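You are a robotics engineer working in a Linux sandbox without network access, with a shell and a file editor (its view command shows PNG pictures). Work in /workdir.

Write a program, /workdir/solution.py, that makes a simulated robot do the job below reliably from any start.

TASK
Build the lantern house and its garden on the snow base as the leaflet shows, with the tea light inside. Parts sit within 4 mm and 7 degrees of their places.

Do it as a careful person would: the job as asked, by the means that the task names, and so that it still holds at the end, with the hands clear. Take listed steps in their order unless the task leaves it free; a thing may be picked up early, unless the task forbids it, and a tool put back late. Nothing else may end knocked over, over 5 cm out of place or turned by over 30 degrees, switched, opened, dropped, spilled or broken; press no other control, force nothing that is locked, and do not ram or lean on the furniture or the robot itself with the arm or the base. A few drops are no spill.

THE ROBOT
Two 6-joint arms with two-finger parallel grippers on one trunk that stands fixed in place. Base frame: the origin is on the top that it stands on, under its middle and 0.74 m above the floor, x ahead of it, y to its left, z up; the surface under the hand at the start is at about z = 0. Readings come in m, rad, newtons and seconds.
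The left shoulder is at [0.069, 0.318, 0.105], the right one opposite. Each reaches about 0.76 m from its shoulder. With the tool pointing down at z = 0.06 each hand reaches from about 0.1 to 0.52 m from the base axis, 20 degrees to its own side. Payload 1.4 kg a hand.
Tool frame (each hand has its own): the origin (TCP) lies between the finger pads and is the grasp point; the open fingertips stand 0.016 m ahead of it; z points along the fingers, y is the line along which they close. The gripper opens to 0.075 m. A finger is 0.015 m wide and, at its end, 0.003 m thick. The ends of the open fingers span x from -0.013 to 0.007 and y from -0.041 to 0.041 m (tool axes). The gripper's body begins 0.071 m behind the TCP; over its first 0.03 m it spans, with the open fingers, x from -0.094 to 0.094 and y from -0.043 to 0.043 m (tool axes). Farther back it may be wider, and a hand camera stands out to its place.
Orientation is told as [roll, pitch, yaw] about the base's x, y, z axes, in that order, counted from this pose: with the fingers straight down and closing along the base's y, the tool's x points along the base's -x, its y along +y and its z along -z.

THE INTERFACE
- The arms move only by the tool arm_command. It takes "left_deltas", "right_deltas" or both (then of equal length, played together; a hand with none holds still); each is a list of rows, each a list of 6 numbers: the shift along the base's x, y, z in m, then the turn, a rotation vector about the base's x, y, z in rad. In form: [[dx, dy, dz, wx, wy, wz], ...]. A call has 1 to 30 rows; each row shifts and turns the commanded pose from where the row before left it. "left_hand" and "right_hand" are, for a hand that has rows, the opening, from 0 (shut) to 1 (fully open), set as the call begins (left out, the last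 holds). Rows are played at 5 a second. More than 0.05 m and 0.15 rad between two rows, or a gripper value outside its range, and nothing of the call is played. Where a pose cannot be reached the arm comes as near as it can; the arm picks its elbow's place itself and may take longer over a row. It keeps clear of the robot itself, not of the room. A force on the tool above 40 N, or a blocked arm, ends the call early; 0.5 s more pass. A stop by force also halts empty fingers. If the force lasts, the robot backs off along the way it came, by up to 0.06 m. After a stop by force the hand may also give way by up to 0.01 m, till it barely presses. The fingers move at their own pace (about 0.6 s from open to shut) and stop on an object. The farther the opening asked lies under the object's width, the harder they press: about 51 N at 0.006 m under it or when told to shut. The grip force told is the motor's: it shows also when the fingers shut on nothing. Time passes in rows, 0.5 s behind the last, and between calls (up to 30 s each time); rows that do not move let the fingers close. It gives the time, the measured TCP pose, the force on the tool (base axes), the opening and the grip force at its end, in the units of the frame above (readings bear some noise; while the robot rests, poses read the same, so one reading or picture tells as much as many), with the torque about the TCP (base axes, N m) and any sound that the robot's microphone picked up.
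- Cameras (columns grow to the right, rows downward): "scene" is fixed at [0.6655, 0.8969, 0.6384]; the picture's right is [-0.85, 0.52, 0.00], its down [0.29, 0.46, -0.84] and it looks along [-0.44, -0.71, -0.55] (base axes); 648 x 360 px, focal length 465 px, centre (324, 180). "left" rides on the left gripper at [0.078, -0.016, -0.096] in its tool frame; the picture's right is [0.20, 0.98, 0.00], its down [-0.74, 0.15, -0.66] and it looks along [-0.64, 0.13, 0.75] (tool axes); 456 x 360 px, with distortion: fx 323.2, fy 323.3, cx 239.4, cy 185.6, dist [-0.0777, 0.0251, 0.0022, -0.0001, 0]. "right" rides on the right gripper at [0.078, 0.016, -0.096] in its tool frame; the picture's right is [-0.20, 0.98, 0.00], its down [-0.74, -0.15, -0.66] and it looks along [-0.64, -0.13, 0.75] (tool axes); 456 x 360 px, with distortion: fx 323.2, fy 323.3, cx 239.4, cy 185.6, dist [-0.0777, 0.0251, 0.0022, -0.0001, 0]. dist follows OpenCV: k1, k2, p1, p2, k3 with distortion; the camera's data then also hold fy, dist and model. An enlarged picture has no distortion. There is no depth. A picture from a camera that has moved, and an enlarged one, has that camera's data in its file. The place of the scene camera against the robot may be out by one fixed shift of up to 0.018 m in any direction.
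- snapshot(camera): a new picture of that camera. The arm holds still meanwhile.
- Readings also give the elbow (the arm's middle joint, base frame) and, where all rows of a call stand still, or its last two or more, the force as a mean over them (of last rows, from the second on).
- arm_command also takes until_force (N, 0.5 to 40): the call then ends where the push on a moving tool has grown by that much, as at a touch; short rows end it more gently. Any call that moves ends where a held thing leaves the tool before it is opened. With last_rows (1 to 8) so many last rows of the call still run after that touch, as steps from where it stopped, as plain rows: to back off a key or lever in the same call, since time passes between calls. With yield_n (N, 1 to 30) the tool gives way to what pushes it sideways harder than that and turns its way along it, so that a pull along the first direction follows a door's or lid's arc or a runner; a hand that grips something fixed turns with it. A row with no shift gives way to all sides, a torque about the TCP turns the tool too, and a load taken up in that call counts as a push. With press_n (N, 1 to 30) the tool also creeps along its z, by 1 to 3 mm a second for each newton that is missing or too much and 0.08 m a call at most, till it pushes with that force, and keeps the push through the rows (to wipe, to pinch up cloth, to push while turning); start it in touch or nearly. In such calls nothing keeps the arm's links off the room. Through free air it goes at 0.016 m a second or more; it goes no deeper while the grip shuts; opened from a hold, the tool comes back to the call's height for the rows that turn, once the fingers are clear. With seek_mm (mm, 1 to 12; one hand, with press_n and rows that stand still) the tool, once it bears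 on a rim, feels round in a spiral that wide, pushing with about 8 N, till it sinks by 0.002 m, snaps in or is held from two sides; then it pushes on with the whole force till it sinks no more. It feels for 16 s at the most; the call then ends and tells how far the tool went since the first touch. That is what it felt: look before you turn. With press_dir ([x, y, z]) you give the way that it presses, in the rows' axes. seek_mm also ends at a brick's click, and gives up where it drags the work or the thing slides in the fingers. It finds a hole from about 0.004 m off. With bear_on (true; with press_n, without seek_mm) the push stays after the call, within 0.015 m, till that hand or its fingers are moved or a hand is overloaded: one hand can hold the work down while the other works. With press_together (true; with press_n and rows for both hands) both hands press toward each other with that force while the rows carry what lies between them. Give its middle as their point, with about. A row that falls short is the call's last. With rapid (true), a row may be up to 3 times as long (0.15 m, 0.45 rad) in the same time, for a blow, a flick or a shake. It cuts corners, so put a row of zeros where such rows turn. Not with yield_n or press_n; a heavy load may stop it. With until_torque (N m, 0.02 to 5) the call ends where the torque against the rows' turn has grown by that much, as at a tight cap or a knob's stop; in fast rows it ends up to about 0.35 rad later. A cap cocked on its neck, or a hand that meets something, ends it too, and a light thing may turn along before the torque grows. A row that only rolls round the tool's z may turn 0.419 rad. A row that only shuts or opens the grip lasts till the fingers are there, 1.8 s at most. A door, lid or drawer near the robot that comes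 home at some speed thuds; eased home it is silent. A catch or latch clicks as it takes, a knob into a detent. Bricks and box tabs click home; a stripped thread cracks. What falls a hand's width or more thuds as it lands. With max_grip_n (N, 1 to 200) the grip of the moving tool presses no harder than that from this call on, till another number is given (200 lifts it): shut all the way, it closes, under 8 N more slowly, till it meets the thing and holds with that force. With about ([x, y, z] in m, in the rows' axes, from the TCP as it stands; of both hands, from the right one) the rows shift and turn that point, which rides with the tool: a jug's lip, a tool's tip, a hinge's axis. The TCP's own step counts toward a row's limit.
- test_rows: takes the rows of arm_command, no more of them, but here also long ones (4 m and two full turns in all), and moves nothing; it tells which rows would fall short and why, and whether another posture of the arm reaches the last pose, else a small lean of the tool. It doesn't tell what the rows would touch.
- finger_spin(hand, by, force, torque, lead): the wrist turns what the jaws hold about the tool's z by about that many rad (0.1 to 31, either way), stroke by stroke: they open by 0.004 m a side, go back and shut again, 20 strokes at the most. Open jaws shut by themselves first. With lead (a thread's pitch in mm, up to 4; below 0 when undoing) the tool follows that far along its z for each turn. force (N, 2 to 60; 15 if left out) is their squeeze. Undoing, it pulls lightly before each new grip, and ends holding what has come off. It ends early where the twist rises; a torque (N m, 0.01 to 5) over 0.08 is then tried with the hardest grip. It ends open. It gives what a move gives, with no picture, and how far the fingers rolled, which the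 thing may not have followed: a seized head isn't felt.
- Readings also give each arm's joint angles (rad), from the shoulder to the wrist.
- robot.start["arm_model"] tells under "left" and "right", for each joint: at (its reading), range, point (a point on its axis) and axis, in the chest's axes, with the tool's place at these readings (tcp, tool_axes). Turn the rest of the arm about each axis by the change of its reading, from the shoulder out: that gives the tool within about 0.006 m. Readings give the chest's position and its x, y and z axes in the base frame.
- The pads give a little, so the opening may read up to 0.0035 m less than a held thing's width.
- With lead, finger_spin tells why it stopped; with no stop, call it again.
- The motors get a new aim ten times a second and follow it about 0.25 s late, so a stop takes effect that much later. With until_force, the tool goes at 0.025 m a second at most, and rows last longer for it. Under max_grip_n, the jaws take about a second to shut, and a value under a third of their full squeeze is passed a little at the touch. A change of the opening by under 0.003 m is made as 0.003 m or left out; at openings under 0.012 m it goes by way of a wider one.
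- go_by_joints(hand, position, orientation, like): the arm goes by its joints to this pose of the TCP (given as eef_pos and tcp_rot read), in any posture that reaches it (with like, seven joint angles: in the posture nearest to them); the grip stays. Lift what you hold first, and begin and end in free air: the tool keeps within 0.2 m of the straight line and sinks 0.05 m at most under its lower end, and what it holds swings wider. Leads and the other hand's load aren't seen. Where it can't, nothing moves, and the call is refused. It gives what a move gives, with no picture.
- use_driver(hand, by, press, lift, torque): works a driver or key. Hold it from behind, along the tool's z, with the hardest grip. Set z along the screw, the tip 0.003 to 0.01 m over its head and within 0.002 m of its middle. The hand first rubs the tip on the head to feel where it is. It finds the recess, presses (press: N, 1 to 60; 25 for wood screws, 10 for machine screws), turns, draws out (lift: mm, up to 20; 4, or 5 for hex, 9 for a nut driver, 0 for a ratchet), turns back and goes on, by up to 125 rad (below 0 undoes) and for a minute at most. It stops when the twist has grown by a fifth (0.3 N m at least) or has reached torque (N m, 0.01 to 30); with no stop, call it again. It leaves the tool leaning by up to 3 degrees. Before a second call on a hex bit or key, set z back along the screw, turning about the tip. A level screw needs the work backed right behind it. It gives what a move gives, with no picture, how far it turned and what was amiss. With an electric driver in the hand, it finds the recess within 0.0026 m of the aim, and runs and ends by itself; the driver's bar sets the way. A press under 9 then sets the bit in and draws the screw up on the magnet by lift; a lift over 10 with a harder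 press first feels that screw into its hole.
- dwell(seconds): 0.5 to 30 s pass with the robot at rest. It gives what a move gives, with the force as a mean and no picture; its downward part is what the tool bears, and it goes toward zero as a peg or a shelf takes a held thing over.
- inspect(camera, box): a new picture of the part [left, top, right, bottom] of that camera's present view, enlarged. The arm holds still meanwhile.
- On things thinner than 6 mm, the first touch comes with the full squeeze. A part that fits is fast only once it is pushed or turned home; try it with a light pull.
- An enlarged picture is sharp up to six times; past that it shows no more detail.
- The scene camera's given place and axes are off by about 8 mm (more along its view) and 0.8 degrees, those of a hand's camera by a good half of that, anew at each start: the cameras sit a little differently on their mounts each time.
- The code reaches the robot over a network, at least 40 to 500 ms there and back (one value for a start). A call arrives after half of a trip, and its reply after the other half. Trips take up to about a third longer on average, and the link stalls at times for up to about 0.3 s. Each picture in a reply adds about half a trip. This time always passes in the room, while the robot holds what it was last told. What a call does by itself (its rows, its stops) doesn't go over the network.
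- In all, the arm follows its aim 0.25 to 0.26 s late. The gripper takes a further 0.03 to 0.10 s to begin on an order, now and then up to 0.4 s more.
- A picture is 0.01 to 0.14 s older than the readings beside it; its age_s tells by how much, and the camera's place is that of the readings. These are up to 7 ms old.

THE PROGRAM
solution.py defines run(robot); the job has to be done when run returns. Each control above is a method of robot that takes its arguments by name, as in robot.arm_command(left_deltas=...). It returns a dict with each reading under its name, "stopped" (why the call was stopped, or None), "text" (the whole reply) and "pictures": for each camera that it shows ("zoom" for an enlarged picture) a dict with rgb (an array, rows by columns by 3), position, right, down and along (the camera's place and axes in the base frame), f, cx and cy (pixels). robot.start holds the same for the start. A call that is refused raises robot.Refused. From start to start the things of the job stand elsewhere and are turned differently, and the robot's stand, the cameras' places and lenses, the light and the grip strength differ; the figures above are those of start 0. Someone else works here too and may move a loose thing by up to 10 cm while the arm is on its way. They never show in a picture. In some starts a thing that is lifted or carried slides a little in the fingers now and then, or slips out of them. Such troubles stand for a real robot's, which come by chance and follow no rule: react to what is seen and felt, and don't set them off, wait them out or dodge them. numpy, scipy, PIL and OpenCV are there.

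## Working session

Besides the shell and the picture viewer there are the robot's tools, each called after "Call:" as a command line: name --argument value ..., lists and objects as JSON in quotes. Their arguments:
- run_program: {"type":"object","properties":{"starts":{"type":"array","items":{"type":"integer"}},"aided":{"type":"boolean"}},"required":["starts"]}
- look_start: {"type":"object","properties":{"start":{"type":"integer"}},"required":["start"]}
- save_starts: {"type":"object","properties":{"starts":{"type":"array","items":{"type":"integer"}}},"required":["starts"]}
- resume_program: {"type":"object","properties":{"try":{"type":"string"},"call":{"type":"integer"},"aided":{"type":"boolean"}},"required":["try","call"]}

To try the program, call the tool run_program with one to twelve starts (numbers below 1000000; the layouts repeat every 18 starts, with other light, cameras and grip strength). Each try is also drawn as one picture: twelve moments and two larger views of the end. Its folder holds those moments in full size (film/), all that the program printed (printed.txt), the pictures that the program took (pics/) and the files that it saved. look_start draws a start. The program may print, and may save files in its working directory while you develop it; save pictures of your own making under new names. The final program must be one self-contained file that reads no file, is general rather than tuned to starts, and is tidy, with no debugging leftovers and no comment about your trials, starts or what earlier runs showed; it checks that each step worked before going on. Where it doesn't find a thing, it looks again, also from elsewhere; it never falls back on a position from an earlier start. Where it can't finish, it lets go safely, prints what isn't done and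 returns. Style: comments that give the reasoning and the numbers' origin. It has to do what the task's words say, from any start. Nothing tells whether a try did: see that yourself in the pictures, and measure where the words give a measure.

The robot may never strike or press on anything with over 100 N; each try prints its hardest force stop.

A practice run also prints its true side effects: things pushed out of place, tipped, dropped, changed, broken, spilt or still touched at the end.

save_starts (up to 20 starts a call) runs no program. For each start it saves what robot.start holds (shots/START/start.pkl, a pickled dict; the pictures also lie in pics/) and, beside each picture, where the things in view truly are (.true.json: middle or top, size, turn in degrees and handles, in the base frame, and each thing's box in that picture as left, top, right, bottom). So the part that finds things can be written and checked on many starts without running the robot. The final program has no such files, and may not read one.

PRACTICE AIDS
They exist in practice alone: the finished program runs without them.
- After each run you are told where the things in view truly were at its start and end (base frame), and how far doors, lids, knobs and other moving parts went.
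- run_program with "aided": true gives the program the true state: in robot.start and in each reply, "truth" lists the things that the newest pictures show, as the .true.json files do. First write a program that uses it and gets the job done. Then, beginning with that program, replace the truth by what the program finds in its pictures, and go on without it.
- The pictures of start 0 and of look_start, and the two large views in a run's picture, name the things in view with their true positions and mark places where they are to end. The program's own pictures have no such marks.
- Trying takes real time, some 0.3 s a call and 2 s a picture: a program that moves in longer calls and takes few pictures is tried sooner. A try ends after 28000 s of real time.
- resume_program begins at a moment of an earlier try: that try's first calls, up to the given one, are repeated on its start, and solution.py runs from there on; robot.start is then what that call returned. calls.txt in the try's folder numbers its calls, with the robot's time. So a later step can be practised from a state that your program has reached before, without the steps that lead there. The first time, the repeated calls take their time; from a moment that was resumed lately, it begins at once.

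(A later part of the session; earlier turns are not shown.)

```bash
cd /workdir && cat src/j_job.py
```

```text
# ---------------------------------------------------------------- seating a part

# A chamfer of 1.2 mm leads a tab or peg in, and the hand lands to about 0.7 mm. A picture tells a seat's place as well
# as that across the line of sight, but worse along it, so the other arm watches from the side. Then the part is dabbed
# onto its seat, each time where the mouth is now likeliest to be, till it sinks.
LEAD_IN, TOUCH = 1.2 * MM, 0.6 * MM
DAB_HEIGHT, DAB_DEPTH = 4 * MM, 5.5 * MM                 # the arm gives 2 mm a newton, so a dab that misses presses with 2 N
LEVEL = np.array([1, 1, 0])


def spread_about(axis, along, across):
    """A covariance with one standard deviation along the axis and another across it."""
    return across ** 2 * np.eye(3) + (along ** 2 - across ** 2) * np.outer(unit(axis), unit(axis))


class Seating:
    """Brings an arm's load onto its target. Places are those of the load's foot, counted from the middle of the seat's mouth."""

    def __init__(self, job, arm, guise):
        self.job, self.arm, self.thing, self.seat, self.guise = job, arm, arm.load, arm.load.target, guise
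        self.bottom = -self.seat.depth * EZ
        self.watcher, self.spread = None, None

    def tool(self, foot):
        return self.seat.pose @ pose(p=foot - self.bottom) @ self.guise @ inv(self.thing.on_host)

    def foot(self):
        return place_of(inv(self.seat.pose) @ self.thing.pose) + self.bottom

    def post_watcher(self):
        """Send the other arm where it sees much of the part at a slant, best along the fingers' closing line."""
        job, thing, other = self.job, self.thing, self.job.other(self.arm)
        poised = self.tool(DAB_HEIGHT * EZ)
        q, shown, lines = job.viewpoints(other, thing, poised @ thing.on_host, (0.25, 0.75), job.obstacles(other) + self.arm.as_obstacles(0.035),
                                         self.arm.as_obstacles(0, self.arm.reach(poised)[0]))
        own = unit(place_of(poised @ self.arm.mount) - place_of(self.seat.pose))
        prices = norm(lines) - 3 * shown - np.abs(unit(lines) @ poised[:3, 1]) + 2 * (unit(lines) @ own) ** 2
        if not len(q): print("  nowatch", other.hand)
        if job.go_to_any(other, q[np.argsort(prices)]):
            self.watcher = other
            k = prices.argmin();print("  watch", len(q), shown[k].round(2), norm(lines[k]).round(2), (unit(lines[k]) @ poised[:3, :3]).round(2), (unit(lines[k]) @ own).round(2))

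    def sight(self, doubts=HELD):
        """See where the part is against its seat, and how well that is known. Tells whether any camera saw it."""
        job, thing, host = self.job, self.thing, self.seat.host
        held, mouth = thing.host is self.arm, pose(p=place_of(self.seat.pose))
        shot = job.look(self.arm)
        side = self.watcher and job.look(self.watcher, apply(thing.pose, thing.body.middle[None] / 2)[0], 0.05 + 0.6 * thing.body.radius)
        own_host = host and job.track(host.root, shot, FLAT, mouth, rider=host)
        side_host = side and job.anchor(host.root, side, OTHER_ARM, mouth, rider=host)
        if not (own_host or side_host) and False in (own_host, side_host):
            host.root.lose()
            raise Trouble(f"the {host.root.name} is not where it was")
        if host and host.host:
            own_host = job.track(host, shot, SEATED)
            side_host = side and job.anchor(host, side, SEATED)
        own = job.track(thing, shot, doubts, self.arm.pose if held else None)
        foot = pose(p=place_of(thing.pose))
        blur = (3 * MM, 0.6 * MM) if own and own_host else (3.5 * MM, 3.5 * MM)
        spread = block_diag(spread_about(place_of(shot.pose) - place_of(foot), *blur), spread_about(self.arm.pose[:3, 1], 2.5 * DEG, 1 * DEG))
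        fit = side_host and job.fit(thing, side, SIDELONG)
        if fit:
            line = place_of(side.pose) - place_of(foot)
            noise = block_diag(spread_about(line, 5 * MM, 0.5 * MM), spread_about(line, 0.4 * DEG, 2.5 * DEG))
            gain = spread @ np.linalg.inv(spread + noise + np.linalg.inv(fit.information + np.eye(6)))
            step, spread = gain @ step_in(foot, thing.pose, fit.pose), spread - gain @ spread
            print("   fused", (step * np.repeat([1 / MM, 1 / DEG], 3)).round(1), (np.sqrt(np.linalg.eigvalsh(spread[:3, :3])) / MM).round(1))
            if held:                                         # the fingers have it; it is the arm that is not quite where thought
                host.root.pose, step[:3] = pose(p=-step[:3]) @ host.root.pose, 0
            thing.pose = moved(thing.pose, step, foot)
        self.spread = self.seat.pose[:3, :3].T @ spread[:3, :3] @ self.seat.pose[:3, :3]
        job.robot.compare(self)
        return bool(own or fit)

    def approach(self):
        """Go over the seat, and again if the pictures from there show it elsewhere."""
        self.job.park(self.job.other(self.arm))
        for attempt in range(3):
            above = raised(self.arm, self.tool(self.bottom), self.seat.aside)
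            if attempt and norm(place_of(above) - place_of(self.arm.pose)) < 8 * MM:
                break
            self.job.travel(self.arm, self.arm.reach(above)[0], rest=2)
            if self.seat.host and not attempt:
                self.post_watcher()
            self.sight(HELD if attempt else JUST_TAKEN)

    def poise(self, place):
        self.arm.follow([self.tool(place + DAB_HEIGHT * EZ)], 0.004)
        self.arm.settle(self.tool(place + DAB_HEIGHT * EZ), place_of(self.thing.on_host), 1.2 * MM)
        self.sight()

    def lower(self, place, heights, angles, firm=0):
        """Rock the part through these heights over the place. It is expected to bear from the height `firm` down."""
        pivot, presses = place_of(self.thing.on_host), np.clip(firm - heights, 0, DAB_DEPTH)[:, None]
        sideways = self.arm.downward(pivot) @ self.seat.pose[:3, :3] * LEVEL
        self.arm.follow(rocking(self.tool(place + heights[:, None] * EZ + presses * sideways), pivot, angles), 0.004)

    def dab(self, aim, depth):
        """Touch down at the aim, and have the next landing make up for half of this one's error."""
        self.lower(aim, np.r_[[DAB_HEIGHT] * 4, np.linspace(DAB_HEIGHT, -depth, 7), [-depth] * 5],
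                   [14, 11, 8, 4, 0, 0, 0, 0, 12, 14, 14, 12, 9, 5, 0, 0])
        print("   dab", (aim / MM).round(1), (self.foot() / MM).round(1), self.arm.force)
        return self.foot()

    def correct(self, aim, landed, share):
        self.arm.trim[:3] += share * self.seat.pose[:3, :3] @ ((aim - landed) * LEVEL)

    def lay(self):
        """Nothing guides a part that is only laid down, and the roof could slide along its ridge: it has to land right."""
        aim = np.zeros(3)
        for _ in range(6):
            self.poise(aim)
            landed = self.dab(aim, 0.7 * DAB_DEPTH)
            if landed[2] < aim[2] - 0.5 * DAB_DEPTH:
                aim[2] = landed[2]
            elif self.seat.host is None or self.sight() and norm(self.foot() * [1, 0.5, 0.5]) < 1.5 * MM:
                return True
            else:
                self.correct(aim, landed, 0.7)

    def insert(self):
        """The height at which a dab is stopped tells where along a line of sight the mouth is."""
        depth, wobbly = self.seat.depth, self.seat.host.host is not None
        self.poise(np.zeros(3))
        mouths = RANDOM.standard_t(4, (3000, 3)) @ np.linalg.cholesky(self.spread + TOUCH ** 2 * np.eye(3)).T
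        nearness = np.exp(-(cdist(mouths[:500, :2], mouths[:, :2]) / LEAD_IN) ** 2)
        odds, first_place = np.ones(len(mouths)), place_of(self.seat.host.on_host @ self.seat.on_host)
        for count in range(18):
            aim = np.r_[mouths[(nearness @ odds).argmax(), :2], np.average(mouths[:, 2], weights=odds)]
            if count and (wobbly or count % 6 == 0):
                self.poise(aim)
            landed, pressed = self.dab(aim, DAB_DEPTH), DAB_DEPTH
            while pressed < depth + 2 * MM and self.foot()[2] < aim[2] - pressed + 0.55 * DAB_DEPTH:
                pressed += DAB_DEPTH
                self.lower(aim if wobbly else np.r_[landed[:2], aim[2]], -np.minimum(pressed - np.r_[3.6, 1.8, [0] * 6] * MM, depth + 4 * MM),
                           [10, 12, 14, 12, 9, 5, 0, 0], -depth)
                print("     on", (self.foot() / MM).round(1), self.arm.force)
            sunk = self.foot()[2] < aim[2] - 0.6 * depth
            if sunk:
                self.sight()
                print("   home", ((self.foot() - aim - self.bottom) / MM).round(1), self.arm.force)
                sunk = norm(self.foot() - aim - self.bottom) < 3.5 * MM
            on_base = self.seat.host.on_host @ self.seat.on_host
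            drift = (place_of(on_base) - first_place) @ on_base[:3, :3] * LEVEL
            if wobbly and norm(drift) > 1.5 * MM:          # the part has dragged its host along: drag it back
                print("     back", (drift / MM).round(1))
                self.lower(self.foot() - drift, np.full(6, -3 * MM), [10, 12, 9, 5, 0, 0])
            if sunk:
                return True
            if self.foot()[2] < aim[2] - DAB_DEPTH:
                self.arm.follow([self.tool(np.r_[self.foot()[:2], aim[2] + DAB_HEIGHT])], 0.003)
            odds *= 1 - 0.8 * np.exp(-(norm(mouths[:, :2] - landed[:2]) / LEAD_IN) ** 4)
            odds *= (1 + ((mouths[:, 2] - landed[2] - 0.3 * MM) / TOUCH) ** 2) ** (-2 / (1 + count))
            self.correct(aim, landed, 0.5)

    def sits(self):
        """Whether the part, once let go, is on its seat, with a margin against the 4 mm and 7 degrees allowed."""
        seen, miss = self.sight(SEATED), self.thing.miss(self.seat)
        print("   sits", seen, (miss * np.repeat([1 / MM, 1 / DEG], 3)).round(1))
        if not seen or norm(miss[:3]) > 3 * MM or norm(miss[3:5]) > 4.5 * DEG:
            return False
        if self.thing.has_face and self.seat is self.thing.home:
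            self.job.sight_face(self.thing)
            if abs(self.thing.miss(self.seat)[5]) > 4 * DEG:
                return False
        self.thing.on_host = self.seat.on_host @ (np.eye(4) if self.seat is self.thing.home else self.guise)
        return True


# ---------------------------------------------------------------- building

FRONT = -EY
RELAY = 6                                                # the price of setting a part down on the way and taking it anew


class Job(Scene):
    def spare_seats(self, thing):
        """Free seats that fit the thing and, unless it stands on a tab or peg, free places on the table to lay it as it lay.

        The table's edges are not known, but it surely reaches from one thing on it to another."""
        others = [t for t in self.things.values() if t.placed and t is not thing]
        places = np.array([place_of(t.pose) for t in others if t.grips])
        seats = [seat for seat in thing.spares if norm(places - place_of(seat.pose)).min() > 0.015]
        if not thing.spares or tilt_of(thing.rest) > 1:
            ends = RANDOM.choice([place_of(t.pose) for t in others] + [arm_foot(hand) for hand in HANDS], (400, 2)) * LEVEL
            middles = ends[:, 0] + RANDOM.random((400, 1)) * (ends[:, 1] - ends[:, 0])
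            room = clearance(middles[:, None] + 0.01 * EZ, np.zeros(1), self.obstacles(self.arms[0], [thing]), 0.2) - thing.body.radius
            middles = middles[np.argsort(-np.minimum(room, 0.06) + 0.05 * norm(middles - place_of(thing.home.pose)))[:16]]
            centred = pose(p=-apply(thing.rest, thing.body.middle[None])[0] * LEVEL) @ thing.rest
            seats += [Seat(None, pose(p=middle) @ turn(2, 2.4 * k) @ centred) for k, middle in enumerate(middles)]
        return seats

    def plan(self, thing, arms):
        """The cheapest arm and hold (tool pose in the thing, width) that serve both to take the thing and to seat it.

        Where that is dear, a spare seat may become the thing's target: from there either arm can take it anew."""
        holds = {arm: Holds(arm, thing, self.obstacles(arm, [thing], alone=True)) for arm in self.arms}
        taking = {arm: holds[arm].prices_at(thing.pose) for arm in arms}
        options = [(taking[arm] + holds[arm].leaving(thing.home), arm, thing.home) for arm in arms]
        if min(prices.min() for prices, _, _ in options) > 2 * RELAY:
            for seat in self.spare_seats(thing):
                onward = min((each.leaving(seat) + each.leaving(thing.home)).min() for each in holds.values())
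                options += [(taking[arm] + holds[arm].leaving(seat) + RELAY + onward, arm, seat) for arm in arms]
        prices, arm, thing.target = min(options, key=lambda option: option[0].min())
        if not np.isfinite(prices.min()):
            raise Trouble(f"no hold on the {thing.name}")
        k = np.unravel_index(prices.argmin(), prices.shape)
        print("  plan", arm.hand, round(prices[k], 1), k[0] // len(LEANS), round(LEANS[k[0] % len(LEANS)] / DEG), "RELAY" * (thing.target is not thing.home))
        return arm, holds[arm].tools[k], holds[arm].widths[k[0]]

    def sight(self, thing, shot, doubts=LOOSE):
        """Make sure of a thing that is to be taken and, at first sight, of the board that it stands in."""
        if not shot:
            raise Trouble(f"there is no view of the {thing.name}")
        if thing.host and doubts is LOOSE and self.track(thing.root, shot, FLAT) is False:
            thing.root.lose()
            raise Trouble(f"the {thing.root.name} is not where it was")
        if not self.track(thing, shot, doubts):
            thing.lose()
            raise Trouble(f"the {thing.name} is not where it was")

    def sight_face(self, thing):
        """Find which way the snowman looks, from his likeliest front. A turn that hides his face scores nothing, and
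        one that expects it where it is not scores less."""
        turns, scores = turn(2, np.arange(360) * DEG), np.zeros(360)
        for _ in range(4):
            shot = self.look_at(thing, thing.pose, side=FRONT)
            self.sight(thing, shot)
            points = apply(thing.pose @ turns, FACE).reshape(-1, 3)
            plain = [(Body(*thing.body.solids[:-1]), thing.pose, 0), *self.bodies([thing])]
            shown = shot.shows(shot.pixels(points)) & ~hidden(place_of(shot.pose), points, plain)
            like = likeness(sample(shot.tones, shot.pixels(points)).reshape(360, -1, 3), FACE_PAINTS)
            scores += ((like - 0.25) * shown.reshape(360, -1)).sum(1)
            best = sum(np.roll(scores, k) for k in range(-3, 4)).argmax()
            thing.pose, scores = thing.pose @ turns[best], np.roll(scores, -best)
            print("   face", best, round(yaw_of(thing.pose) / DEG), scores[0].round(1))
            if scores[0] > 2:
                break

    def take(self, thing):
        if thing.host is None:
            thing.rest = thing.rests[np.abs(tilt_of(thing.rests) - tilt_of(thing.pose)).argmin()]
        if thing.has_face and not thing.at_home:
            self.sight_face(thing)
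        arm, hold, width = self.plan(thing, self.arms)
        self.sight(thing, self.look_at(thing, thing.pose, arm, arm.reach(backed(arm, thing.pose @ hold))[0]))
        self.park(self.other(arm))
        for _ in range(3):
            arm, hold, width = self.plan(thing, [arm])
            arm.set_gap(width + SPARE, 1)
            planned = thing.pose @ hold
            self.travel(arm, arm.reach(backed(arm, planned))[0], rest=2)
            self.sight(thing, self.look(arm), JUST_SEEN)
            tool = thing.pose @ hold
            if norm(place_of(tool) - place_of(planned)) < 5 * MM:
                break
        else:
            raise Trouble(f"the {thing.name} does not stay put")
        try:
            arm.follow([backed(arm, tool, share) for share in (1, 0.8, 0.6, 0.45, 0.3, 0.2, 0.1, 0.05)], 0.004)
            if arm.settle(tool, FINGERTIP, 1.3 * MM) > 3 * MM:
                raise Trouble(f"the fingers do not get around the {thing.name}")
            off = step_between(np.eye(4), inv(tool) @ arm.pose)
            arm.set_gap(0, 6, max_grip_n=thing.squeeze)
            print("  grip", (off * np.repeat([1 / MM, 1 / DEG], 3)).round(1), "gap", round(arm.gap / MM, 1), width / MM)
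            if not arm.holds(width):
                raise Trouble(f"the fingers missed the {thing.name}")
        except Trouble:
            self.let_go(arm, width)
            raise
        thing.host, thing.on_host = arm, inv(hold @ stepped(np.eye(4), off * [1, 0, 1, 0, 1, 0]))
        arm.load, arm.load_width = thing, width
        self.lift(arm, tool)

    def lift(self, arm, tool):
        clear = shift(z=LIFT) @ tool
        arm.follow([clear, *line(clear, raised(arm, tool), 0.008, 0.04)], 0.004)

    def let_go(self, arm, width):
        """Stop pushing, open the fingers where they are, and draw them back."""
        tool = arm.pose
        arm.follow([tool] * 2, 0.004)
        arm.set_gap(width + SPARE, 3)
        arm.load = None
        arm.follow([backed(arm, tool, share) for share in (0.1, 0.2, 0.3, 0.45, 0.6, 0.8, 1, 1)])

    def best_guise(self, arm, seat):
        """The turn in which the arm's load is best left on the seat, or None if the arm cannot leave it there."""
        thing = arm.load
        lenient = [(body, T, margin - 3 * MM) for body, T, margin in self.obstacles(arm, alone=True)]
        prices = station_prices(arm, thing, seat.pose, (seat.pose @ thing.guises @ inv(thing.on_host))[None],
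                                np.array([arm.load_width]), turning_prices(thing, seat), lenient, seat.aside)[0]
        return thing.guises[prices.argmin()] if np.isfinite(prices.min()) else None

    def set_down(self, arm, seats):
        """Leave the arm's load on the first of these seats that it can reach as it is held. Tells whether it sits there."""
        thing = arm.load
        for thing.target in seats:
            guise = self.best_guise(arm, thing.target)
            if guise is not None:
                break
        else:
            raise Trouble(f"the {thing.name} cannot be set down as it is held")
        seating = Seating(self, arm, guise)
        seating.approach()
        mark(self, "over " + thing.name)
        try:
            if not (seating.insert() if thing.target.depth else seating.lay()):
                raise Trouble(f"the {thing.name} does not go into its place")
        except Trouble:
            self.lift(arm, arm.pose)
            raise
        self.let_go(arm, arm.load_width)
        thing.put(thing.target.host, thing.target.pose @ guise)
        return seating.sits()

    def install(self, thing):
        failures = 0
        for _ in range(9):
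            try:
                self.take_stock(len(self.shots) - 1)
                if thing.host not in self.arms:
                    self.take(thing)
                arm = thing.host
                spares = self.spare_seats(thing)
                if self.set_down(arm, [thing.target] + spares if failures < 2 else spares + [thing.target]) and thing.at_home:
                    return
                failures = 0
            except Trouble as trouble:
                print(f"{trouble}; trying again")
                failures = (failures + 1) * (thing.host in self.arms)
                for arm in self.arms:
                    if arm.load and not arm.holds(arm.load_width):
                        arm.load.lose()
                        arm.load = None
        raise Trouble(f"the {thing.name} is not in its place")

    def build(self):
        if not self.base.found:
            self.survey()
        for thing in self.things.values():
            if thing.grips and not thing.at_home:
                mark(self, thing.name)
                self.install(thing)
                self.robot.judge(self, thing)
        for arm in self.arms:
            self.park(arm)
```

```bash
cd /workdir && cat dev/common.py dev/e7.py dev/blob.py dev/sh2.py dev/mk.py dev/lg.py dev/tr.py dev/build.sh; ls runs | tail -20; nproc; free -g
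```

```text
import pickle, time, traceback
np.set_printoptions(precision=4,suppress=True,linewidth=170,legacy='1.25')
NAMES={'snow base':'base','battery tea light':'tea light','red door gable':'red gable','white back gable':'white gable','picket fence':'fence','grey roof':'roof','orange chimney':'chimney','tall fir tree':'tall tree','small fir tree':'small tree','wooden snowman':'snowman','star post':'star','black top hat':'hat','garden block':'garden block','wall block':'rack','lantern house leaflet':'leaflet','side wall':'wall'}
def pack(s): return (s.rgb.astype(np.uint8),s.lens.focal,s.lens.centre,s.lens.distortion,s.pose,s.blind.astype(np.uint8),s.arm.hand,s.q,s.gap,s.reading,getattr(s,'fits',[]))
class Spy:
    def __init__(s,robot): s.r=robot;s.start=robot.start;s.Refused=robot.Refused;s.truth={};s.n=0;s.log=[];s.seen={};s.done={};s.current=None;s.damaged=None;s.note(robot.start)
    def note(s,r):
        for x in r.get('truth',[]):
            k=NAMES.get(x['name'],x['name'])
            s.truth[k]=[y for y in r['truth'] if y['name']==x['name']]
        sc=s.__dict__.get('sc')
        if sc is None: return
        for x in r.get('truth',[]):
            k=NAMES.get(x['name'],x['name']);c=np.array(x['centre']);held=[a.load.name for a in sc.arms if a.load]
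            if k=='wall':
                if not s.done.get('right wall'): continue
                k=min(('left wall','right wall'),key=lambda n:norm(place_of(sc.things[n].home.pose)-c))
            if k in held or k not in sc.things or (k==s.current and k not in s.seen): s.seen.pop(k,None);continue
            if k in s.seen and (norm(c-s.seen[k][0])>0.0025 or abs(x['tilt']-s.seen[k][1])>3):
                print('  WATCH',s.n+1,k,s.seen[k],'->',c,x['tilt'],x['yaw'])
                if s.done.get(k) and norm(c-s.done[k])>0.008: s.damaged=k
                s.seen[k]=(c,x['tilt'])
            s.seen.setdefault(k,(c,x['tilt']))
    def compare(s,se):
        try:
            th,sc=se.thing,se.job;b=s.truth['base'][0];B=standing(*b['centre'][:2],0,b['yaw']*DEG);G=B@inv(sc.base.pose)
            g=apply(G@th.pose,(th.body.middle*[0,0,1])[None])[0];S=(G@se.seat.pose)[:3,:3]
            x=min(s.truth['wall' if 'wall' in th.name else th.name],key=lambda x:norm(x['centre']-g))
            print('   = foot',(se.foot()/MM).round(1),'true-est',((x['centre']-g)@S/MM).round(),'tilt',x['tilt'],round(tilt_of(th.pose)/DEG,1))
        except KeyError: pass
    def brief(s): return [l for l in s.last['text'].splitlines() if not l.startswith(('left','right','time','chest'))]
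    def judge(s,sc,thing):
        try:
            b=s.truth['base'][0];B=standing(*b['centre'][:2],0,b['yaw']*DEG);G=B@inv(sc.base.pose)@thing.home.pose
            g=apply(G,(thing.body.middle*[0,0,1])[None])[0]
            x=min(s.truth['wall' if 'wall' in thing.name else thing.name],key=lambda x:norm(x['centre']-g))
            s.done[thing.name]=list(x['centre']);s.seen[thing.name]=(np.array(x['centre']),x['tilt'])
            print('  TRUE',((x['centre']-g)@B[:3,:3]/MM).round(),'foot',x['foot_top_z'][0],'tilt',x['tilt'],'yaw',round(wrap(x['yaw']*DEG-yaw_of(G))/DEG),'base',b['centre'][:2],b['yaw'])
        except KeyError: pass
    def __getattr__(s,k):
        def f(**kw):
            r=getattr(s.r,k)(**kw);s.note(r);s.last=r;s.n+=1
            s.log.append((k,kw,{a:b for a,b in r.items() if a!='pictures'}))
            if k=='arm_command' and 'seek_mm' not in kw and (r['stopped'] or 'reach' in r['text']):print('  !',s.n,r['stopped'],[l[:200] for l in r['text'].splitlines() if 'reach' in l])
            if s.damaged and not globals().get('GO_ON'): raise RuntimeError('damaged '+s.damaged)
            if s.n-s.__dict__.get('since',s.n)>150: raise RuntimeError('too long')
            return r
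        return f
import base64,zlib
def state_of(sc):
    name=lambda h:None if h is None else getattr(h,'name',None) or h.hand
    arms=[{k:(v.__dict__ if k=='lens' else name(v) if k=='load' else v) for k,v in a.__dict__.items() if k!='robot'} for a in sc.arms]
    things={k:(name(t.host),t.on_host) for k,t in sc.things.items()};targets={k:([t.home]+t.spares).index(t.target) for k,t in sc.things.items() if t.target in [t.home]+t.spares[:4] and t.target and t.target.host}
    return copy.deepcopy(dict(arms=arms,things=things,targets=targets,parking=[sc.parking[a] for a in sc.arms],n=sc.robot.n,truth=sc.robot.truth,extra={k:v for k,v in sc.__dict__.items() if k in('notes',)}))
def restore(cls,robot,d):
    sc=cls.__new__(cls);sc.robot=robot;sc.things=kit();sc.base,sc.leaflet=sc.things['base'],sc.things['leaflet'];sc.shots,sc.sightings,sc.arms=[],[],[]
    for x in d['arms']:
        a=Arm.__new__(Arm);a.__dict__.update(x);a.robot=robot;a.lens=Lens.__new__(Lens);a.lens.__dict__.update(x['lens']);a.load=x['load'] and sc.things[x['load']];a.load_width=x.get('load_width',0.005);sc.arms.append(a)
    by={**sc.things,**{a.hand:a for a in sc.arms},None:None}
    for k,(h,T) in d['things'].items(): sc.things[k].host,sc.things[k].on_host=by[h],T
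    for k,t in sc.things.items(): t.target=([t.home]+t.spares)[d.get('targets',{}).get(k,0)]
    sc.parking=dict(zip(sc.arms,d['parking']));robot.n=d['n'];robot.truth=d['truth'];sc.__dict__.update(d['extra'])
    return sc
MARKS={}
def mark(sc,label):
    MARKS[label]=state_of(sc);sc.robot.current=label if label in sc.things else sc.robot.current;print('# mark',label,sc.robot.n,round(time.process_time()))
    if label in sc.things: sc.robot.since=sc.robot.n
def unblob(b): return pickle.loads(zlib.decompress(base64.b64decode(b)))
def harness(robot,body):
    robot=Spy(robot);t=time.process_time()
    if 'BLOB' in globals(): sc=restore(Job,robot,unblob(BLOB))
    else: sc=Job(robot);sc.robot=robot
    n0=robot.n;robot.sc=sc
    try: body(sc)
    except Trouble as e: print('TROUBLE',e)
    except Exception: print(traceback.format_exc()[-700:])
    print('cpu',round(time.process_time()-t),'calls',robot.n,'pics',len(sc.shots))
    pickle.dump(([pack(s) for s in sc.shots],[('none',{},{})]*n0+robot.log,{k:t.pose for k,t in sc.things.items() if t.found},[(a.errors,a.nominal_mount) for a in sc.arms]),open('out.pkl','wb'))
    pickle.dump(MARKS,open('marks.pkl','wb'))
def body(sc):
    if 'BLOB' in globals():
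        for t in sc.things.values():
            if t.grips and t.at_home: print(t.name,end='');sc.robot.judge(sc,t)
    sc.build()
def run(robot): harness(robot,body)
# blob.py run label -> /tmp/blob.py ; prints the call number
import sys,pickle,zlib,base64
d=pickle.load(open(f'/workdir/runs/{sys.argv[1]}/marks.pkl','rb'))[sys.argv[2]]
open('/tmp/blob.py','w').write('BLOB=%r\n'%base64.b64encode(zlib.compress(pickle.dumps(d))).decode());print('call',d['n'])
from lib import *
# sh2.py run call... : shots at 2x with fits, with occlusion
d=sys.argv[1];shots,log,P,E=pickle.load(open(f'/workdir/runs/{d}/out.pkl','rb'));K=kit();ims=[];Z=1.5 if len(sys.argv)<7 else 1
calls=[i for i,x in enumerate(log,1) if x[0] in('snapshot','inspect')]
for c in sys.argv[2:]:
    x=shots[calls.index(int(c))];p=repic(x);im=cv2.resize(gam(p.rgb,0.75),None,fx=Z,fy=Z,interpolation=cv2.INTER_CUBIC)
    last={n:p.pose@T for n,T,s in x[10]}
    for n,T in last.items(): overlay(p,K[n].body,T,[(K[m].body,U,0) for m,U in last.items() if m!=n],s=Z,im=im,col=(255,0,255) if n!='base' else (0,0,255))
    cv2.putText(im,c,(4,16),0,0.5,(255,255,0),1);ims.append(im)
grid(ims,2 if Z>1 else 3)
# restore a Job from a mark, with a robot that only follows commands
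from lib import *
exec(open('/workdir/dev/common.py').read())
class Dummy:
    n=0;truth={}
def at_mark(run,label):
    d=pickle.load(open(f'/workdir/runs/{run}/marks.pkl','rb'))[label]
    return restore(Job,Dummy(),d)
from lib import *
d=sys.argv[1];a,b=int(sys.argv[2]),int(sys.argv[3])
shots,log,P,E=pickle.load(open(f'/workdir/runs/{d}/out.pkl','rb'))
for i,(k,kw,r) in enumerate(log[a-1:b],a):
    if k!='arm_command': print(i,k);continue
    h=[x for x in HANDS if x+'_deltas' in kw][0];D=np.array(kw[h+'_deltas'])
    print(i,h[0],len(D),(D[:,:3].sum(0)/MM).round(1),{x:y for x,y in kw.items() if 'deltas' not in x},'->',(np.array(r[h+'_eef_pos'])/MM).round(1),r[h+'_wrist_force'],round(r[h+'_finger_gap']/MM,1))
from lib import *
d=sys.argv[1]
shots,log,P,E=pickle.load(open(f'/workdir/runs/{d}/out.pkl','rb'))
last={}
for i,(k,kw,r) in enumerate(log,1):
    for t in r.get('truth',[]):
        n=NAMES.get(t['name'],t['name'])
        if n not in sys.argv[2:]:continue
        v=(t['centre'],t['yaw'],t['tilt'])
        if v not in last.setdefault(n,[]): print(i,k,n,v);last[n].append(v)
#!/bin/bash
cd /workdir; cat src/*.py "$@" > solution.py; python -c "import ast;ast.parse(open('/workdir/solution.py').read())"; wc -l solution.py
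017_start0
018_start1
019_start1
020_start1
021_start1
022_start1
023_start1
024_start1
025_start1
025_start4
026_start1
026_start4
027_start1
028_start1
029_start20
029_start21
029_start22
029_start25
030_start21
030_start25
2
               total        used        free      shared  buff/cache   available
Mem:               3           0           3           0           0           3
Swap:              0           0           0
```

```bash
cd /workdir && cat runs/030_start25/printed.txt | grep -v "track\|fused\|watch" | cut -c1-170 | head -220
```

```text
find rack 0.18 0.2 [-0.002  0.002  0.004]
find garden block 0.24 0.3 [ 0.    -0.003 -0.006]
find roof 0.25 0.35 [ 0.004  0.001 -0.003]
find tall tree 0.22 0.35 [-0.003 -0.006 -0.002]
find small tree 0.2 0.32 [-0.    -0.     0.002]
find tea light 0.28 0.37 [-0.004 -0.006 -0.004]
find snowman 0.11 0.22 [-0.003  0.    -0.003]
find chimney 0.15 0.3 [-0.002 -0.003 -0.003]
find hat 0.16 0.42 [ 0.001 -0.002  0.001]
# mark tea light 57 74
  plan right 2.6 0 0 
  plan right 2.6 0 0 
  grip [-0.1  0.3 -0.4 -0.2 -0.1  0.1] gap 35.9 38.0
   = foot [ 0.8 -0.1 24.9] true-est [-0. -1. -1.] tilt 1 0.5
# mark over tea light 70 78
   = foot [-0.3  0.5  2.9] true-est [-0. -1.  0.] tilt 1 0.6
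   dab [ 0.  -0.1 -0. ] [ 1.7 -0.8 -6.3] [-0.6  0.3 -0.3]
     on [ 1.2 -0.1 -6.8] [-0.3 -0.7  3.4]
   = foot [ 1.  -0.1 -7.3] true-est [ 0. -1.  0.] tilt 1 0.9
   home [ 1.  -0.  -0.3] [-0.3 -0.7  3.4]
   = foot [ 1.1 -1.  -6.9] true-est [-1. -0. -0.] tilt 0 0.6
   sits True [-1.3 -0.8  0.1 -0.1 -0.2 -0. ]
  TRUE [ 1. -1. -0.] foot 0.013 tilt 0 yaw 105 base [0.299, -0.158] -92.0
# mark left wall 83 82
  plan right 1.1 0 -10 
  plan right 1.1 0 -10 
  grip [ 0.2  0.6  0.  -0.4 -0.1  0.1] gap 4.4 5.0
   = foot [-2.1  0.4 21. ] true-est [ 0. -0. -0.] tilt 0 0.9
# mark over left wall 97 87
   = foot [ 1.1 -0.9  3.2] true-est [ 0.  0. -0.] tilt 0 0.7
   dab [ 0.   0.1 -0. ] [ 0.  -0.5 -5.7] [-0.2 -0.5 -0.1]
     on [ 0.5 -0.2 -8.7] [ 0.3 -0.5  1.9]
     on [-0.   0.3 -8.9] [1.  0.8 3.5]
   = foot [ 0.1  0.3 -8.8] true-est [-0.  0. -0.] tilt 1 0.9
   home [0.  0.2 0.7] [1.  0.8 3.5]
   = foot [ 0.1  0.5 -9.5] true-est [ 0. -0.  1.] tilt 1 1.5
   sits True [-0.3 -0.1 -0.  -0.6 -0.3  0.1]
  TRUE [-0.  0.  1.] foot 0.011 tilt 1 yaw -180 base [0.299, -0.158] -92.0
# mark right wall 111 91
  plan right 1.2 0 -15 
  plan right 1.2 0 -15 
  grip [-0.2 -0.3 -0.3 -0.3  0.1  0.1] gap 4.4 5.0
   = foot [-1.5  2.2 18. ] true-est [-1.  0.  0.] tilt 1 1.5
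# mark over right wall 125 97
   = foot [-0.5 -1.2  3.4] true-est [-1.  0. -0.] tilt 0 0.7
   dab [-0.1 -0.1  0. ] [-0.1  0.6 -4.2] [-0.5 -0.2 -0.1]
     on [ 0.2  0.5 -9. ] [ 0.4 -0.9  1. ]
     on [ 0.4 -0.  -8.6] [0.6 0.5 4.2]
   = foot [ 0.3  0.3 -8.6] true-est [-2. -0. -0.] tilt 1 0.7
   home [0.4 0.3 0.9] [0.6 0.5 4.2]
   = foot [ 0.1 -0.  -9.6] true-est [-1.  0.  1.] tilt 0 0.8
   sits True [-0.3  0.1 -0.1 -0.1 -0.2 -0.1]
  TRUE [ 0. -1.  1.] foot 0.011 tilt 0 yaw 179 base [0.299, -0.158] -92.0
# mark red gable 140 103
  plan right 2.7 1 -25 
  plan right 2.7 1 -25 
  grip [-0.  -0.4  1.2 -0.1  0.1  0.1] gap 4.4 5.0
   = foot [ 1.4 -7.4 18.7] true-est [-0. -0.  1.] tilt 1 0.9
# mark over red gable 155 109
   = foot [ 0.3 -0.   3.7] true-est [-0. -0.  1.] tilt 0 0.6
   dab [0.1 0.1 0. ] [-0.3 -0.2 -4.9] [ 0.8  0.  -0.2]
     on [-0.2  0.3 -9.6] [ 0.4 -0.2  1.2]
     on [-0.3  0.2 -9.2] [0.7 0.6 2.4]
   = foot [-0.1  0.1 -8.7] true-est [-0. -0. -0.] tilt 1 1.0
   home [-0.2  0.   0.8] [0.7 0.6 2.4]
   = foot [ 0.1  0.1 -9.6] true-est [-0. -0. -0.] tilt 0 0.4
   sits True [-0.1  0.2 -0.1 -0.1 -0.2 -0.1]
  TRUE [-0. -0. -0.] foot 0.011 tilt 0 yaw 0 base [0.299, -0.158] -92.0
# mark white gable 170 115
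  plan right 3.3 1 -30 
  plan right 3.3 1 -30 
  grip [ 0.5 -0.2  0.6 -0.3 -0.  -0. ] gap 4.4 5.0
   = foot [ 0.8  6.3 18.5] true-est [-2. -1.  1.] tilt 0 0.6
# mark over white gable 184 121
   = foot [0.4 0.4 3.1] true-est [-0. -0.  1.] tilt 0 0.4
   dab [-0.  0. -0.] [-0.2 -0.2 -1.5] [0.  0.8 1.6]
   dab [ 0.4  0.1 -0.9] [ 1.5 -0.2 -5.2] [-0.4 -0.6 -0.4]
     on [  1.2   0.1 -10.5] [0.6 0.5 1.2]
     on [  1.4   0.3 -10.6] [0.2 0.3 3.1]
   = foot [  0.7   0.3 -11.1] true-est [-0. -1.  2.] tilt 1 1.3
   home [ 0.3  0.2 -0.7] [0.2 0.3 3.1]
   = foot [-0.3  0.2 -9.7] true-est [ 0. -0. -0.] tilt 0 0.4
   sits True [-0.3  0.2 -0.2 -0.   0.  -0.2]
  TRUE [ 0. -0. -0.] foot 0.011 tilt 0 yaw 0 base [0.299, -0.158] -92.0
# mark roof 200 126
  plan right 2.1 0 -15 
  plan right 2.6 0 -10 
  grip [-0.2  0.1 -1.1 -0.2 -0.1  0. ] gap 17.6 18.0
   = foot [ 2.1  1.5 30. ] true-est [-0. -0.  0.] tilt 2 1.5
# mark over roof 214 130
   = foot [-0.5  0.3  3.2] true-est [-1.  0. -0.] tilt 0 0.6
   dab [0. 0. 0.] [-0.3 -0.1  1.5] [-0.3  0.5  3.4]
   = foot [-0.2  0.2  2.6] true-est [-1. -1. -0.] tilt 1 0.9
   = foot [-0.8  0.6  1.5] true-est [-1. -0. -0.] tilt 0 0.3
   sits True [ 0.6 -0.8  1.5  0.3 -0.3 -0.1]
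  TRUE [-0. -1.  1.] foot 0.073 tilt 0 yaw -90 base [0.299, -0.158] -92.0
# mark chimney 226 138
  plan right 1.1 0 -20 
  plan right 1.1 0 -20 
  grip [-0.1 -0.1  0.1 -0.1 -0.  -0. ] gap 19.4 20.8
   = foot [-1.9 -1.8 16.1] true-est [-1.  0.  0.] tilt 2 0.9
# mark over chimney 240 143
   = foot [-0.7  0.   3.7] true-est [-1. -0.  0.] tilt 1 1.3
   dab [-0. -0.  0.] [-0.5  0.5 -6.1] [ 0.4 -0.3  0.1]
     on [  0.1   0.1 -11.1] [ 0.3  0.  -0.1]
     on [  0.3   0.6 -11.2] [-0.8 -0.5  1.4]
   = foot [  1.2   0.3 -12.1] true-est [-2.  1.  1.] tilt 1 0.7
   home [ 1.2  0.3 -0.6] [-0.8 -0.5  1.4]
   = foot [ -0.1  -0.2 -11.7] true-est [-1.  1.  1.] tilt 0 0.6
   sits True [ 0.  -0.  -0.2 -0.1 -0.5 -0. ]
  TRUE [-1. -1.  1.] foot 0.141 tilt 0 yaw -132 base [0.299, -0.158] -92.0
# mark tall tree 254 154
  plan right 1.2 0 15 
  plan right 1.2 0 15 
  grip [ 0.7 -0.2 -0.4 -0.1  0.1 -0.1] gap 42.9 44.0
   = foot [-0.5 -1.7 20. ] true-est [-1.  2.  0.] tilt 1 0.7
# mark over tall tree 269 161
   = foot [ 0.4 -0.4  3.8] true-est [-0.  3.  0.] tilt 1 0.4
   dab [ 0.1 -0.4  0.1] [ 1.1  0.4 -0.5] [0.  1.  2.4]
   dab [ 0.4 -1.3 -0.2] [ 1.  -1.  -0.4] [0.2 0.9 1.4]
   dab [-0.9 -0.4 -0.2] [ 0.3 -1.9 -4.6] [ 0.5  0.3 -1. ]
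     on [ -0.3  -2.3 -10.1] [0.  1.  0.4]
     on [  0.2  -1.9 -10.3] [0.3 0.8 1.7]
   = foot [  0.7  -2.4 -10.4] true-est [-1.  2.  0.] tilt 1 0.7
   home [ 1.6 -2.  -0.2] [0.3 0.8 1.7]
   = foot [  0.9   0.1 -10.2] true-est [-1.  0.  0.] tilt 0 0.4
   sits True [-0.9 -0.3 -0.2  0.1 -0.   0. ]
  TRUE [0. 1. 0.] foot 0.01 tilt 0 yaw -46 base [0.299, -0.158] -92.0
# mark small tree 286 171
  plan right 1.3 0 5 
  plan right 1.3 0 5 
  grip [ 0.1 -0.2  0.5 -0.3 -0.   0.1] gap 31.5 33.0
   = foot [-0.4  0.6 18.4] true-est [-2.  2.  1.] tilt 1 0.5
# mark over small tree 301 176
   = foot [-0.3 -0.4  3.2] true-est [-1.  3.  1.] tilt 1 0.5
   dab [ 0.1 -0.3 -0.2] [-0.3 -2.3 -1.6] [0.3 0.5 0.8]
   dab [-2.3 -0.6 -1.2] [-3.  -0.8 -1.5] [-0.7  0.3  2.3]
   dab [ 1.6  0.8 -1.2] [ 0.6  0.3 -1.6] [1.2 0.  3. ]
   dab [ 2.8  1.9 -1.3] [ 2.7  1.4 -1.6] [ 0.1 -0.4  1.3]
   dab [ 3.7  0.  -1.3] [ 3.6 -0.2 -1.6] [0.4 0.4 2.2]
   dab [-0.1  3.4 -1.3] [ 0.1  3.4 -1.8] [0.  0.5 2.7]
   = foot [-2.4  0.8  3. ] true-est [-1.  1.  1.] tilt 1 0.4
   dab [-1.5 -0.3 -1.3] [-3.4 -1.9 -1.8] [-0.5 -0.5  0.8]
   dab [-1.5 -0.3 -1.3] [-1.7 -1.4 -1.6] [-0.2 -0.5  2.5]
   dab [-5.4  1.5 -1.3] [-5.7  1.2 -1.5] [1.4 0.2 3.1]
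   dab [-0.2  6.2 -1.3] [-1.2  5.5 -1.8] [ 2.2 -1.1  4.1]
   dab [ 0.4 -2.  -1.3] [-0.1 -2.  -1.8] [-0.4  0.7  1.5]
   dab [ 2.8  2.6 -1.3] [ 3.1  2.2 -1.7] [0.6 0.9 3.1]
   = foot [-1.2  2.4  2.8] true-est [-2.  2.  2.] tilt 0 0.5
   dab [-2.   2.5 -1.3] [-2.5  1.3 -2. ] [ 1.2 -0.7  2. ]
   dab [ 5.  -0.8 -1.3] [ 5.7 -1.1 -1.9] [-0.9 -0.4  0.4]
   dab [-1.7 -0.2 -1.3] [-2.2 -1.9 -1.8] [-0.4  0.5  1. ]
   dab [ 2.1 -2.1 -1.3] [ 2.6 -3.8 -6.1] [0.3 1.  0.1]
     on [  3.2  -3.  -11.7] [ 0.3  1.4 -0.1]
     on [  2.7  -3.3 -11.8] [1.  0.4 1.4]
   = foot [  2.8  -3.2 -11.8] true-est [-3.  2.  2.] tilt 1 0.5
   home [ 0.8 -1.1 -0.5] [1.  0.4 1.4]
   = foot [  3.3  -3.6 -10.7] true-est [-3.  2.  1.] tilt 1 0.2
   sits True [-0.9  4.9 -0.7 -0.3  0.3 -0. ]
  plan right 2.2 0 5 
  plan right 2.6 0 5 
  grip [-0.1  0.3 -0.3 -0.   0.   0.1] gap 31.2 33.0
   = foot [-1.6  3.1 22.1] true-est [-0.  2. -2.] tilt 2 1.7
# mark over small tree 358 186
   = foot [ 0.6 -0.3  3. ] true-est [-0.  1. -1.] tilt 1 0.7
   dab [ 0.1 -0.   0. ] [ 0.5 -0.8 -5. ] [2.  0.3 0.4]
     on [ 0.2 -0.2 -9.4] [-0.3  0.   1.4]
     on [ 0.  -0.3 -9.6] [0.3 0.9 3. ]
   = foot [ 0.  -0.2 -9.4] true-est [ 0.  1. -0.] tilt 1 1.0
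   home [-0.1 -0.2  0.6] [0.3 0.9 3. ]
   = foot [  0.3   0.5 -10.1] true-est [-1. -1.  1.] tilt 0 1.0
   sits True [-0.7 -0.7 -0.1  0.7 -0.3  0. ]
  TRUE [-0.  0.  1.] foot 0.01 tilt 0 yaw 65 base [0.299, -0.158] -93.0
# mark star 374 190
  plan right 2.2 0 -15 
  plan right 2.2 0 -15 
  grip [-0.6 -0.1  0.3  0.1  0.2  0.1] gap 8.6 9.0
   = foot [ 2.1 -2.1 17.4] true-est [-0. -2. -1.] tilt 0 0.4
# mark over star 389 195
   = foot [0.  0.2 4.7] true-est [-0. -1. -1.] tilt 0 0.3
   dab [-0.1  0.1  0.1] [ 0.1 -0.2 -5.2] [ 1.4  0.7 -0.2]
     on [-0.2 -0.3 -9.1] [1.2 0.2 1.6]
     on [-0.2  0.2 -9.3] [0.6 0.4 1.9]
   = foot [-3.4 -2.4 -9.4] true-est [ 2.  1. -0.] tilt 1 2.7
   home [-3.2 -2.5  0.5] [0.6 0.4 1.9]
   dab [ 4.3  3.3 -4.6] [ 3.2  3.7 -0.1] [ 0.6 -0.3  5.4]
   dab [ 2.   1.5 -3.7] [ 3.3  3.  -0.1] [0.9 0.6 5.3]
   dab [ 1.1  0.9 -1.3] [1.  1.  0.2] [-0.3 -0.7  3.7]
   dab [-1.  -0.7 -0.2] [ 0.  -1.2 -0.1] [-0.3 -0.1  2.4]
   dab [-1.4 -0.5  0.1] [-1.3 -0.1 -0. ] [-0.5 -0.9  1.3]
   = foot [-0.3 -1.7  5.9] true-est [ 2.  0. -2.] tilt 2 1.2
   dab [-1.5 -1.4  0.2] [-1.7 -1.8 -4.5] [-0.4 -0.3  0.4]
     on [-2.3 -1.7 -7.5] [-0.3 -0.7  1.9]
   = foot [-2.3 -1.8 -8.3] true-est [ 2.  0. -1.] tilt 1 0.4
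   home [-0.8 -0.4  1.6] [-0.3 -0.7  1.9]
   = foot [  0.9   0.7 -10.7] true-est [-1. -2.  1.] tilt 0 0.9
   sits True [-1.2 -1.  -0.7  0.3 -0.4  0.2]
  TRUE [-0. -1.  1.] foot 0.01 tilt 0 yaw -180 base [0.299, -0.158] -93.0
# mark snowman 418 214
   face 140 -148 4.3
  plan right 9.4 0 40 RELAY
  plan right 9.2 0 35 RELAY
  grip [ 0.5 -0.1 -0.4 -0.2  0.5  0.1] gap 34.1 36.0
   = foot [-8.4  4.4 21.9] true-est [-1. -1. -3.] tilt 1 1.0
   = foot [-2.   1.4 15.2] true-est [-0. -1. -0.] tilt 1 1.2
# mark over snowman 438 229
the base is not where it was; trying again
   = foot [-1.2  3.4 24.1] true-est [ 0.  1. -0.] tilt 1 1.0
# mark over snowman 452 236
   = foot [-0.5 -0.5  3. ] true-est [1. 0. 0.] tilt 0 0.2
   dab [-0.1  0.  -0. ] [-1.6 -0.6 -4. ] [0.2 0.5 0.1]
     on [ -1.2  -0.8 -10.6] [-0.2 -0.9  0.1]
     on [ -1.7  -0.4 -10.8] [ 0.4 -1.3  1.8]
   = foot [ -0.3  -0.4 -10.6] true-est [1. 1. 1.] tilt 1 0.6
   home [-0.3 -0.4 -0.6] [ 0.4 -1.3  1.8]
   = foot [ -0.5  -0.2 -10.3] true-est [1. 1. 0.] tilt 0 0.6
   sits True [  -0.4    0.1   -0.3   -0.3   -0.4 -135. ]
  TRUE [0. 1. 0.] foot 0.01 tilt 0 yaw -134 base [0.299, -0.158] -93.0
# mark fence 466 242
  plan right 1.7 0 -15 
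```

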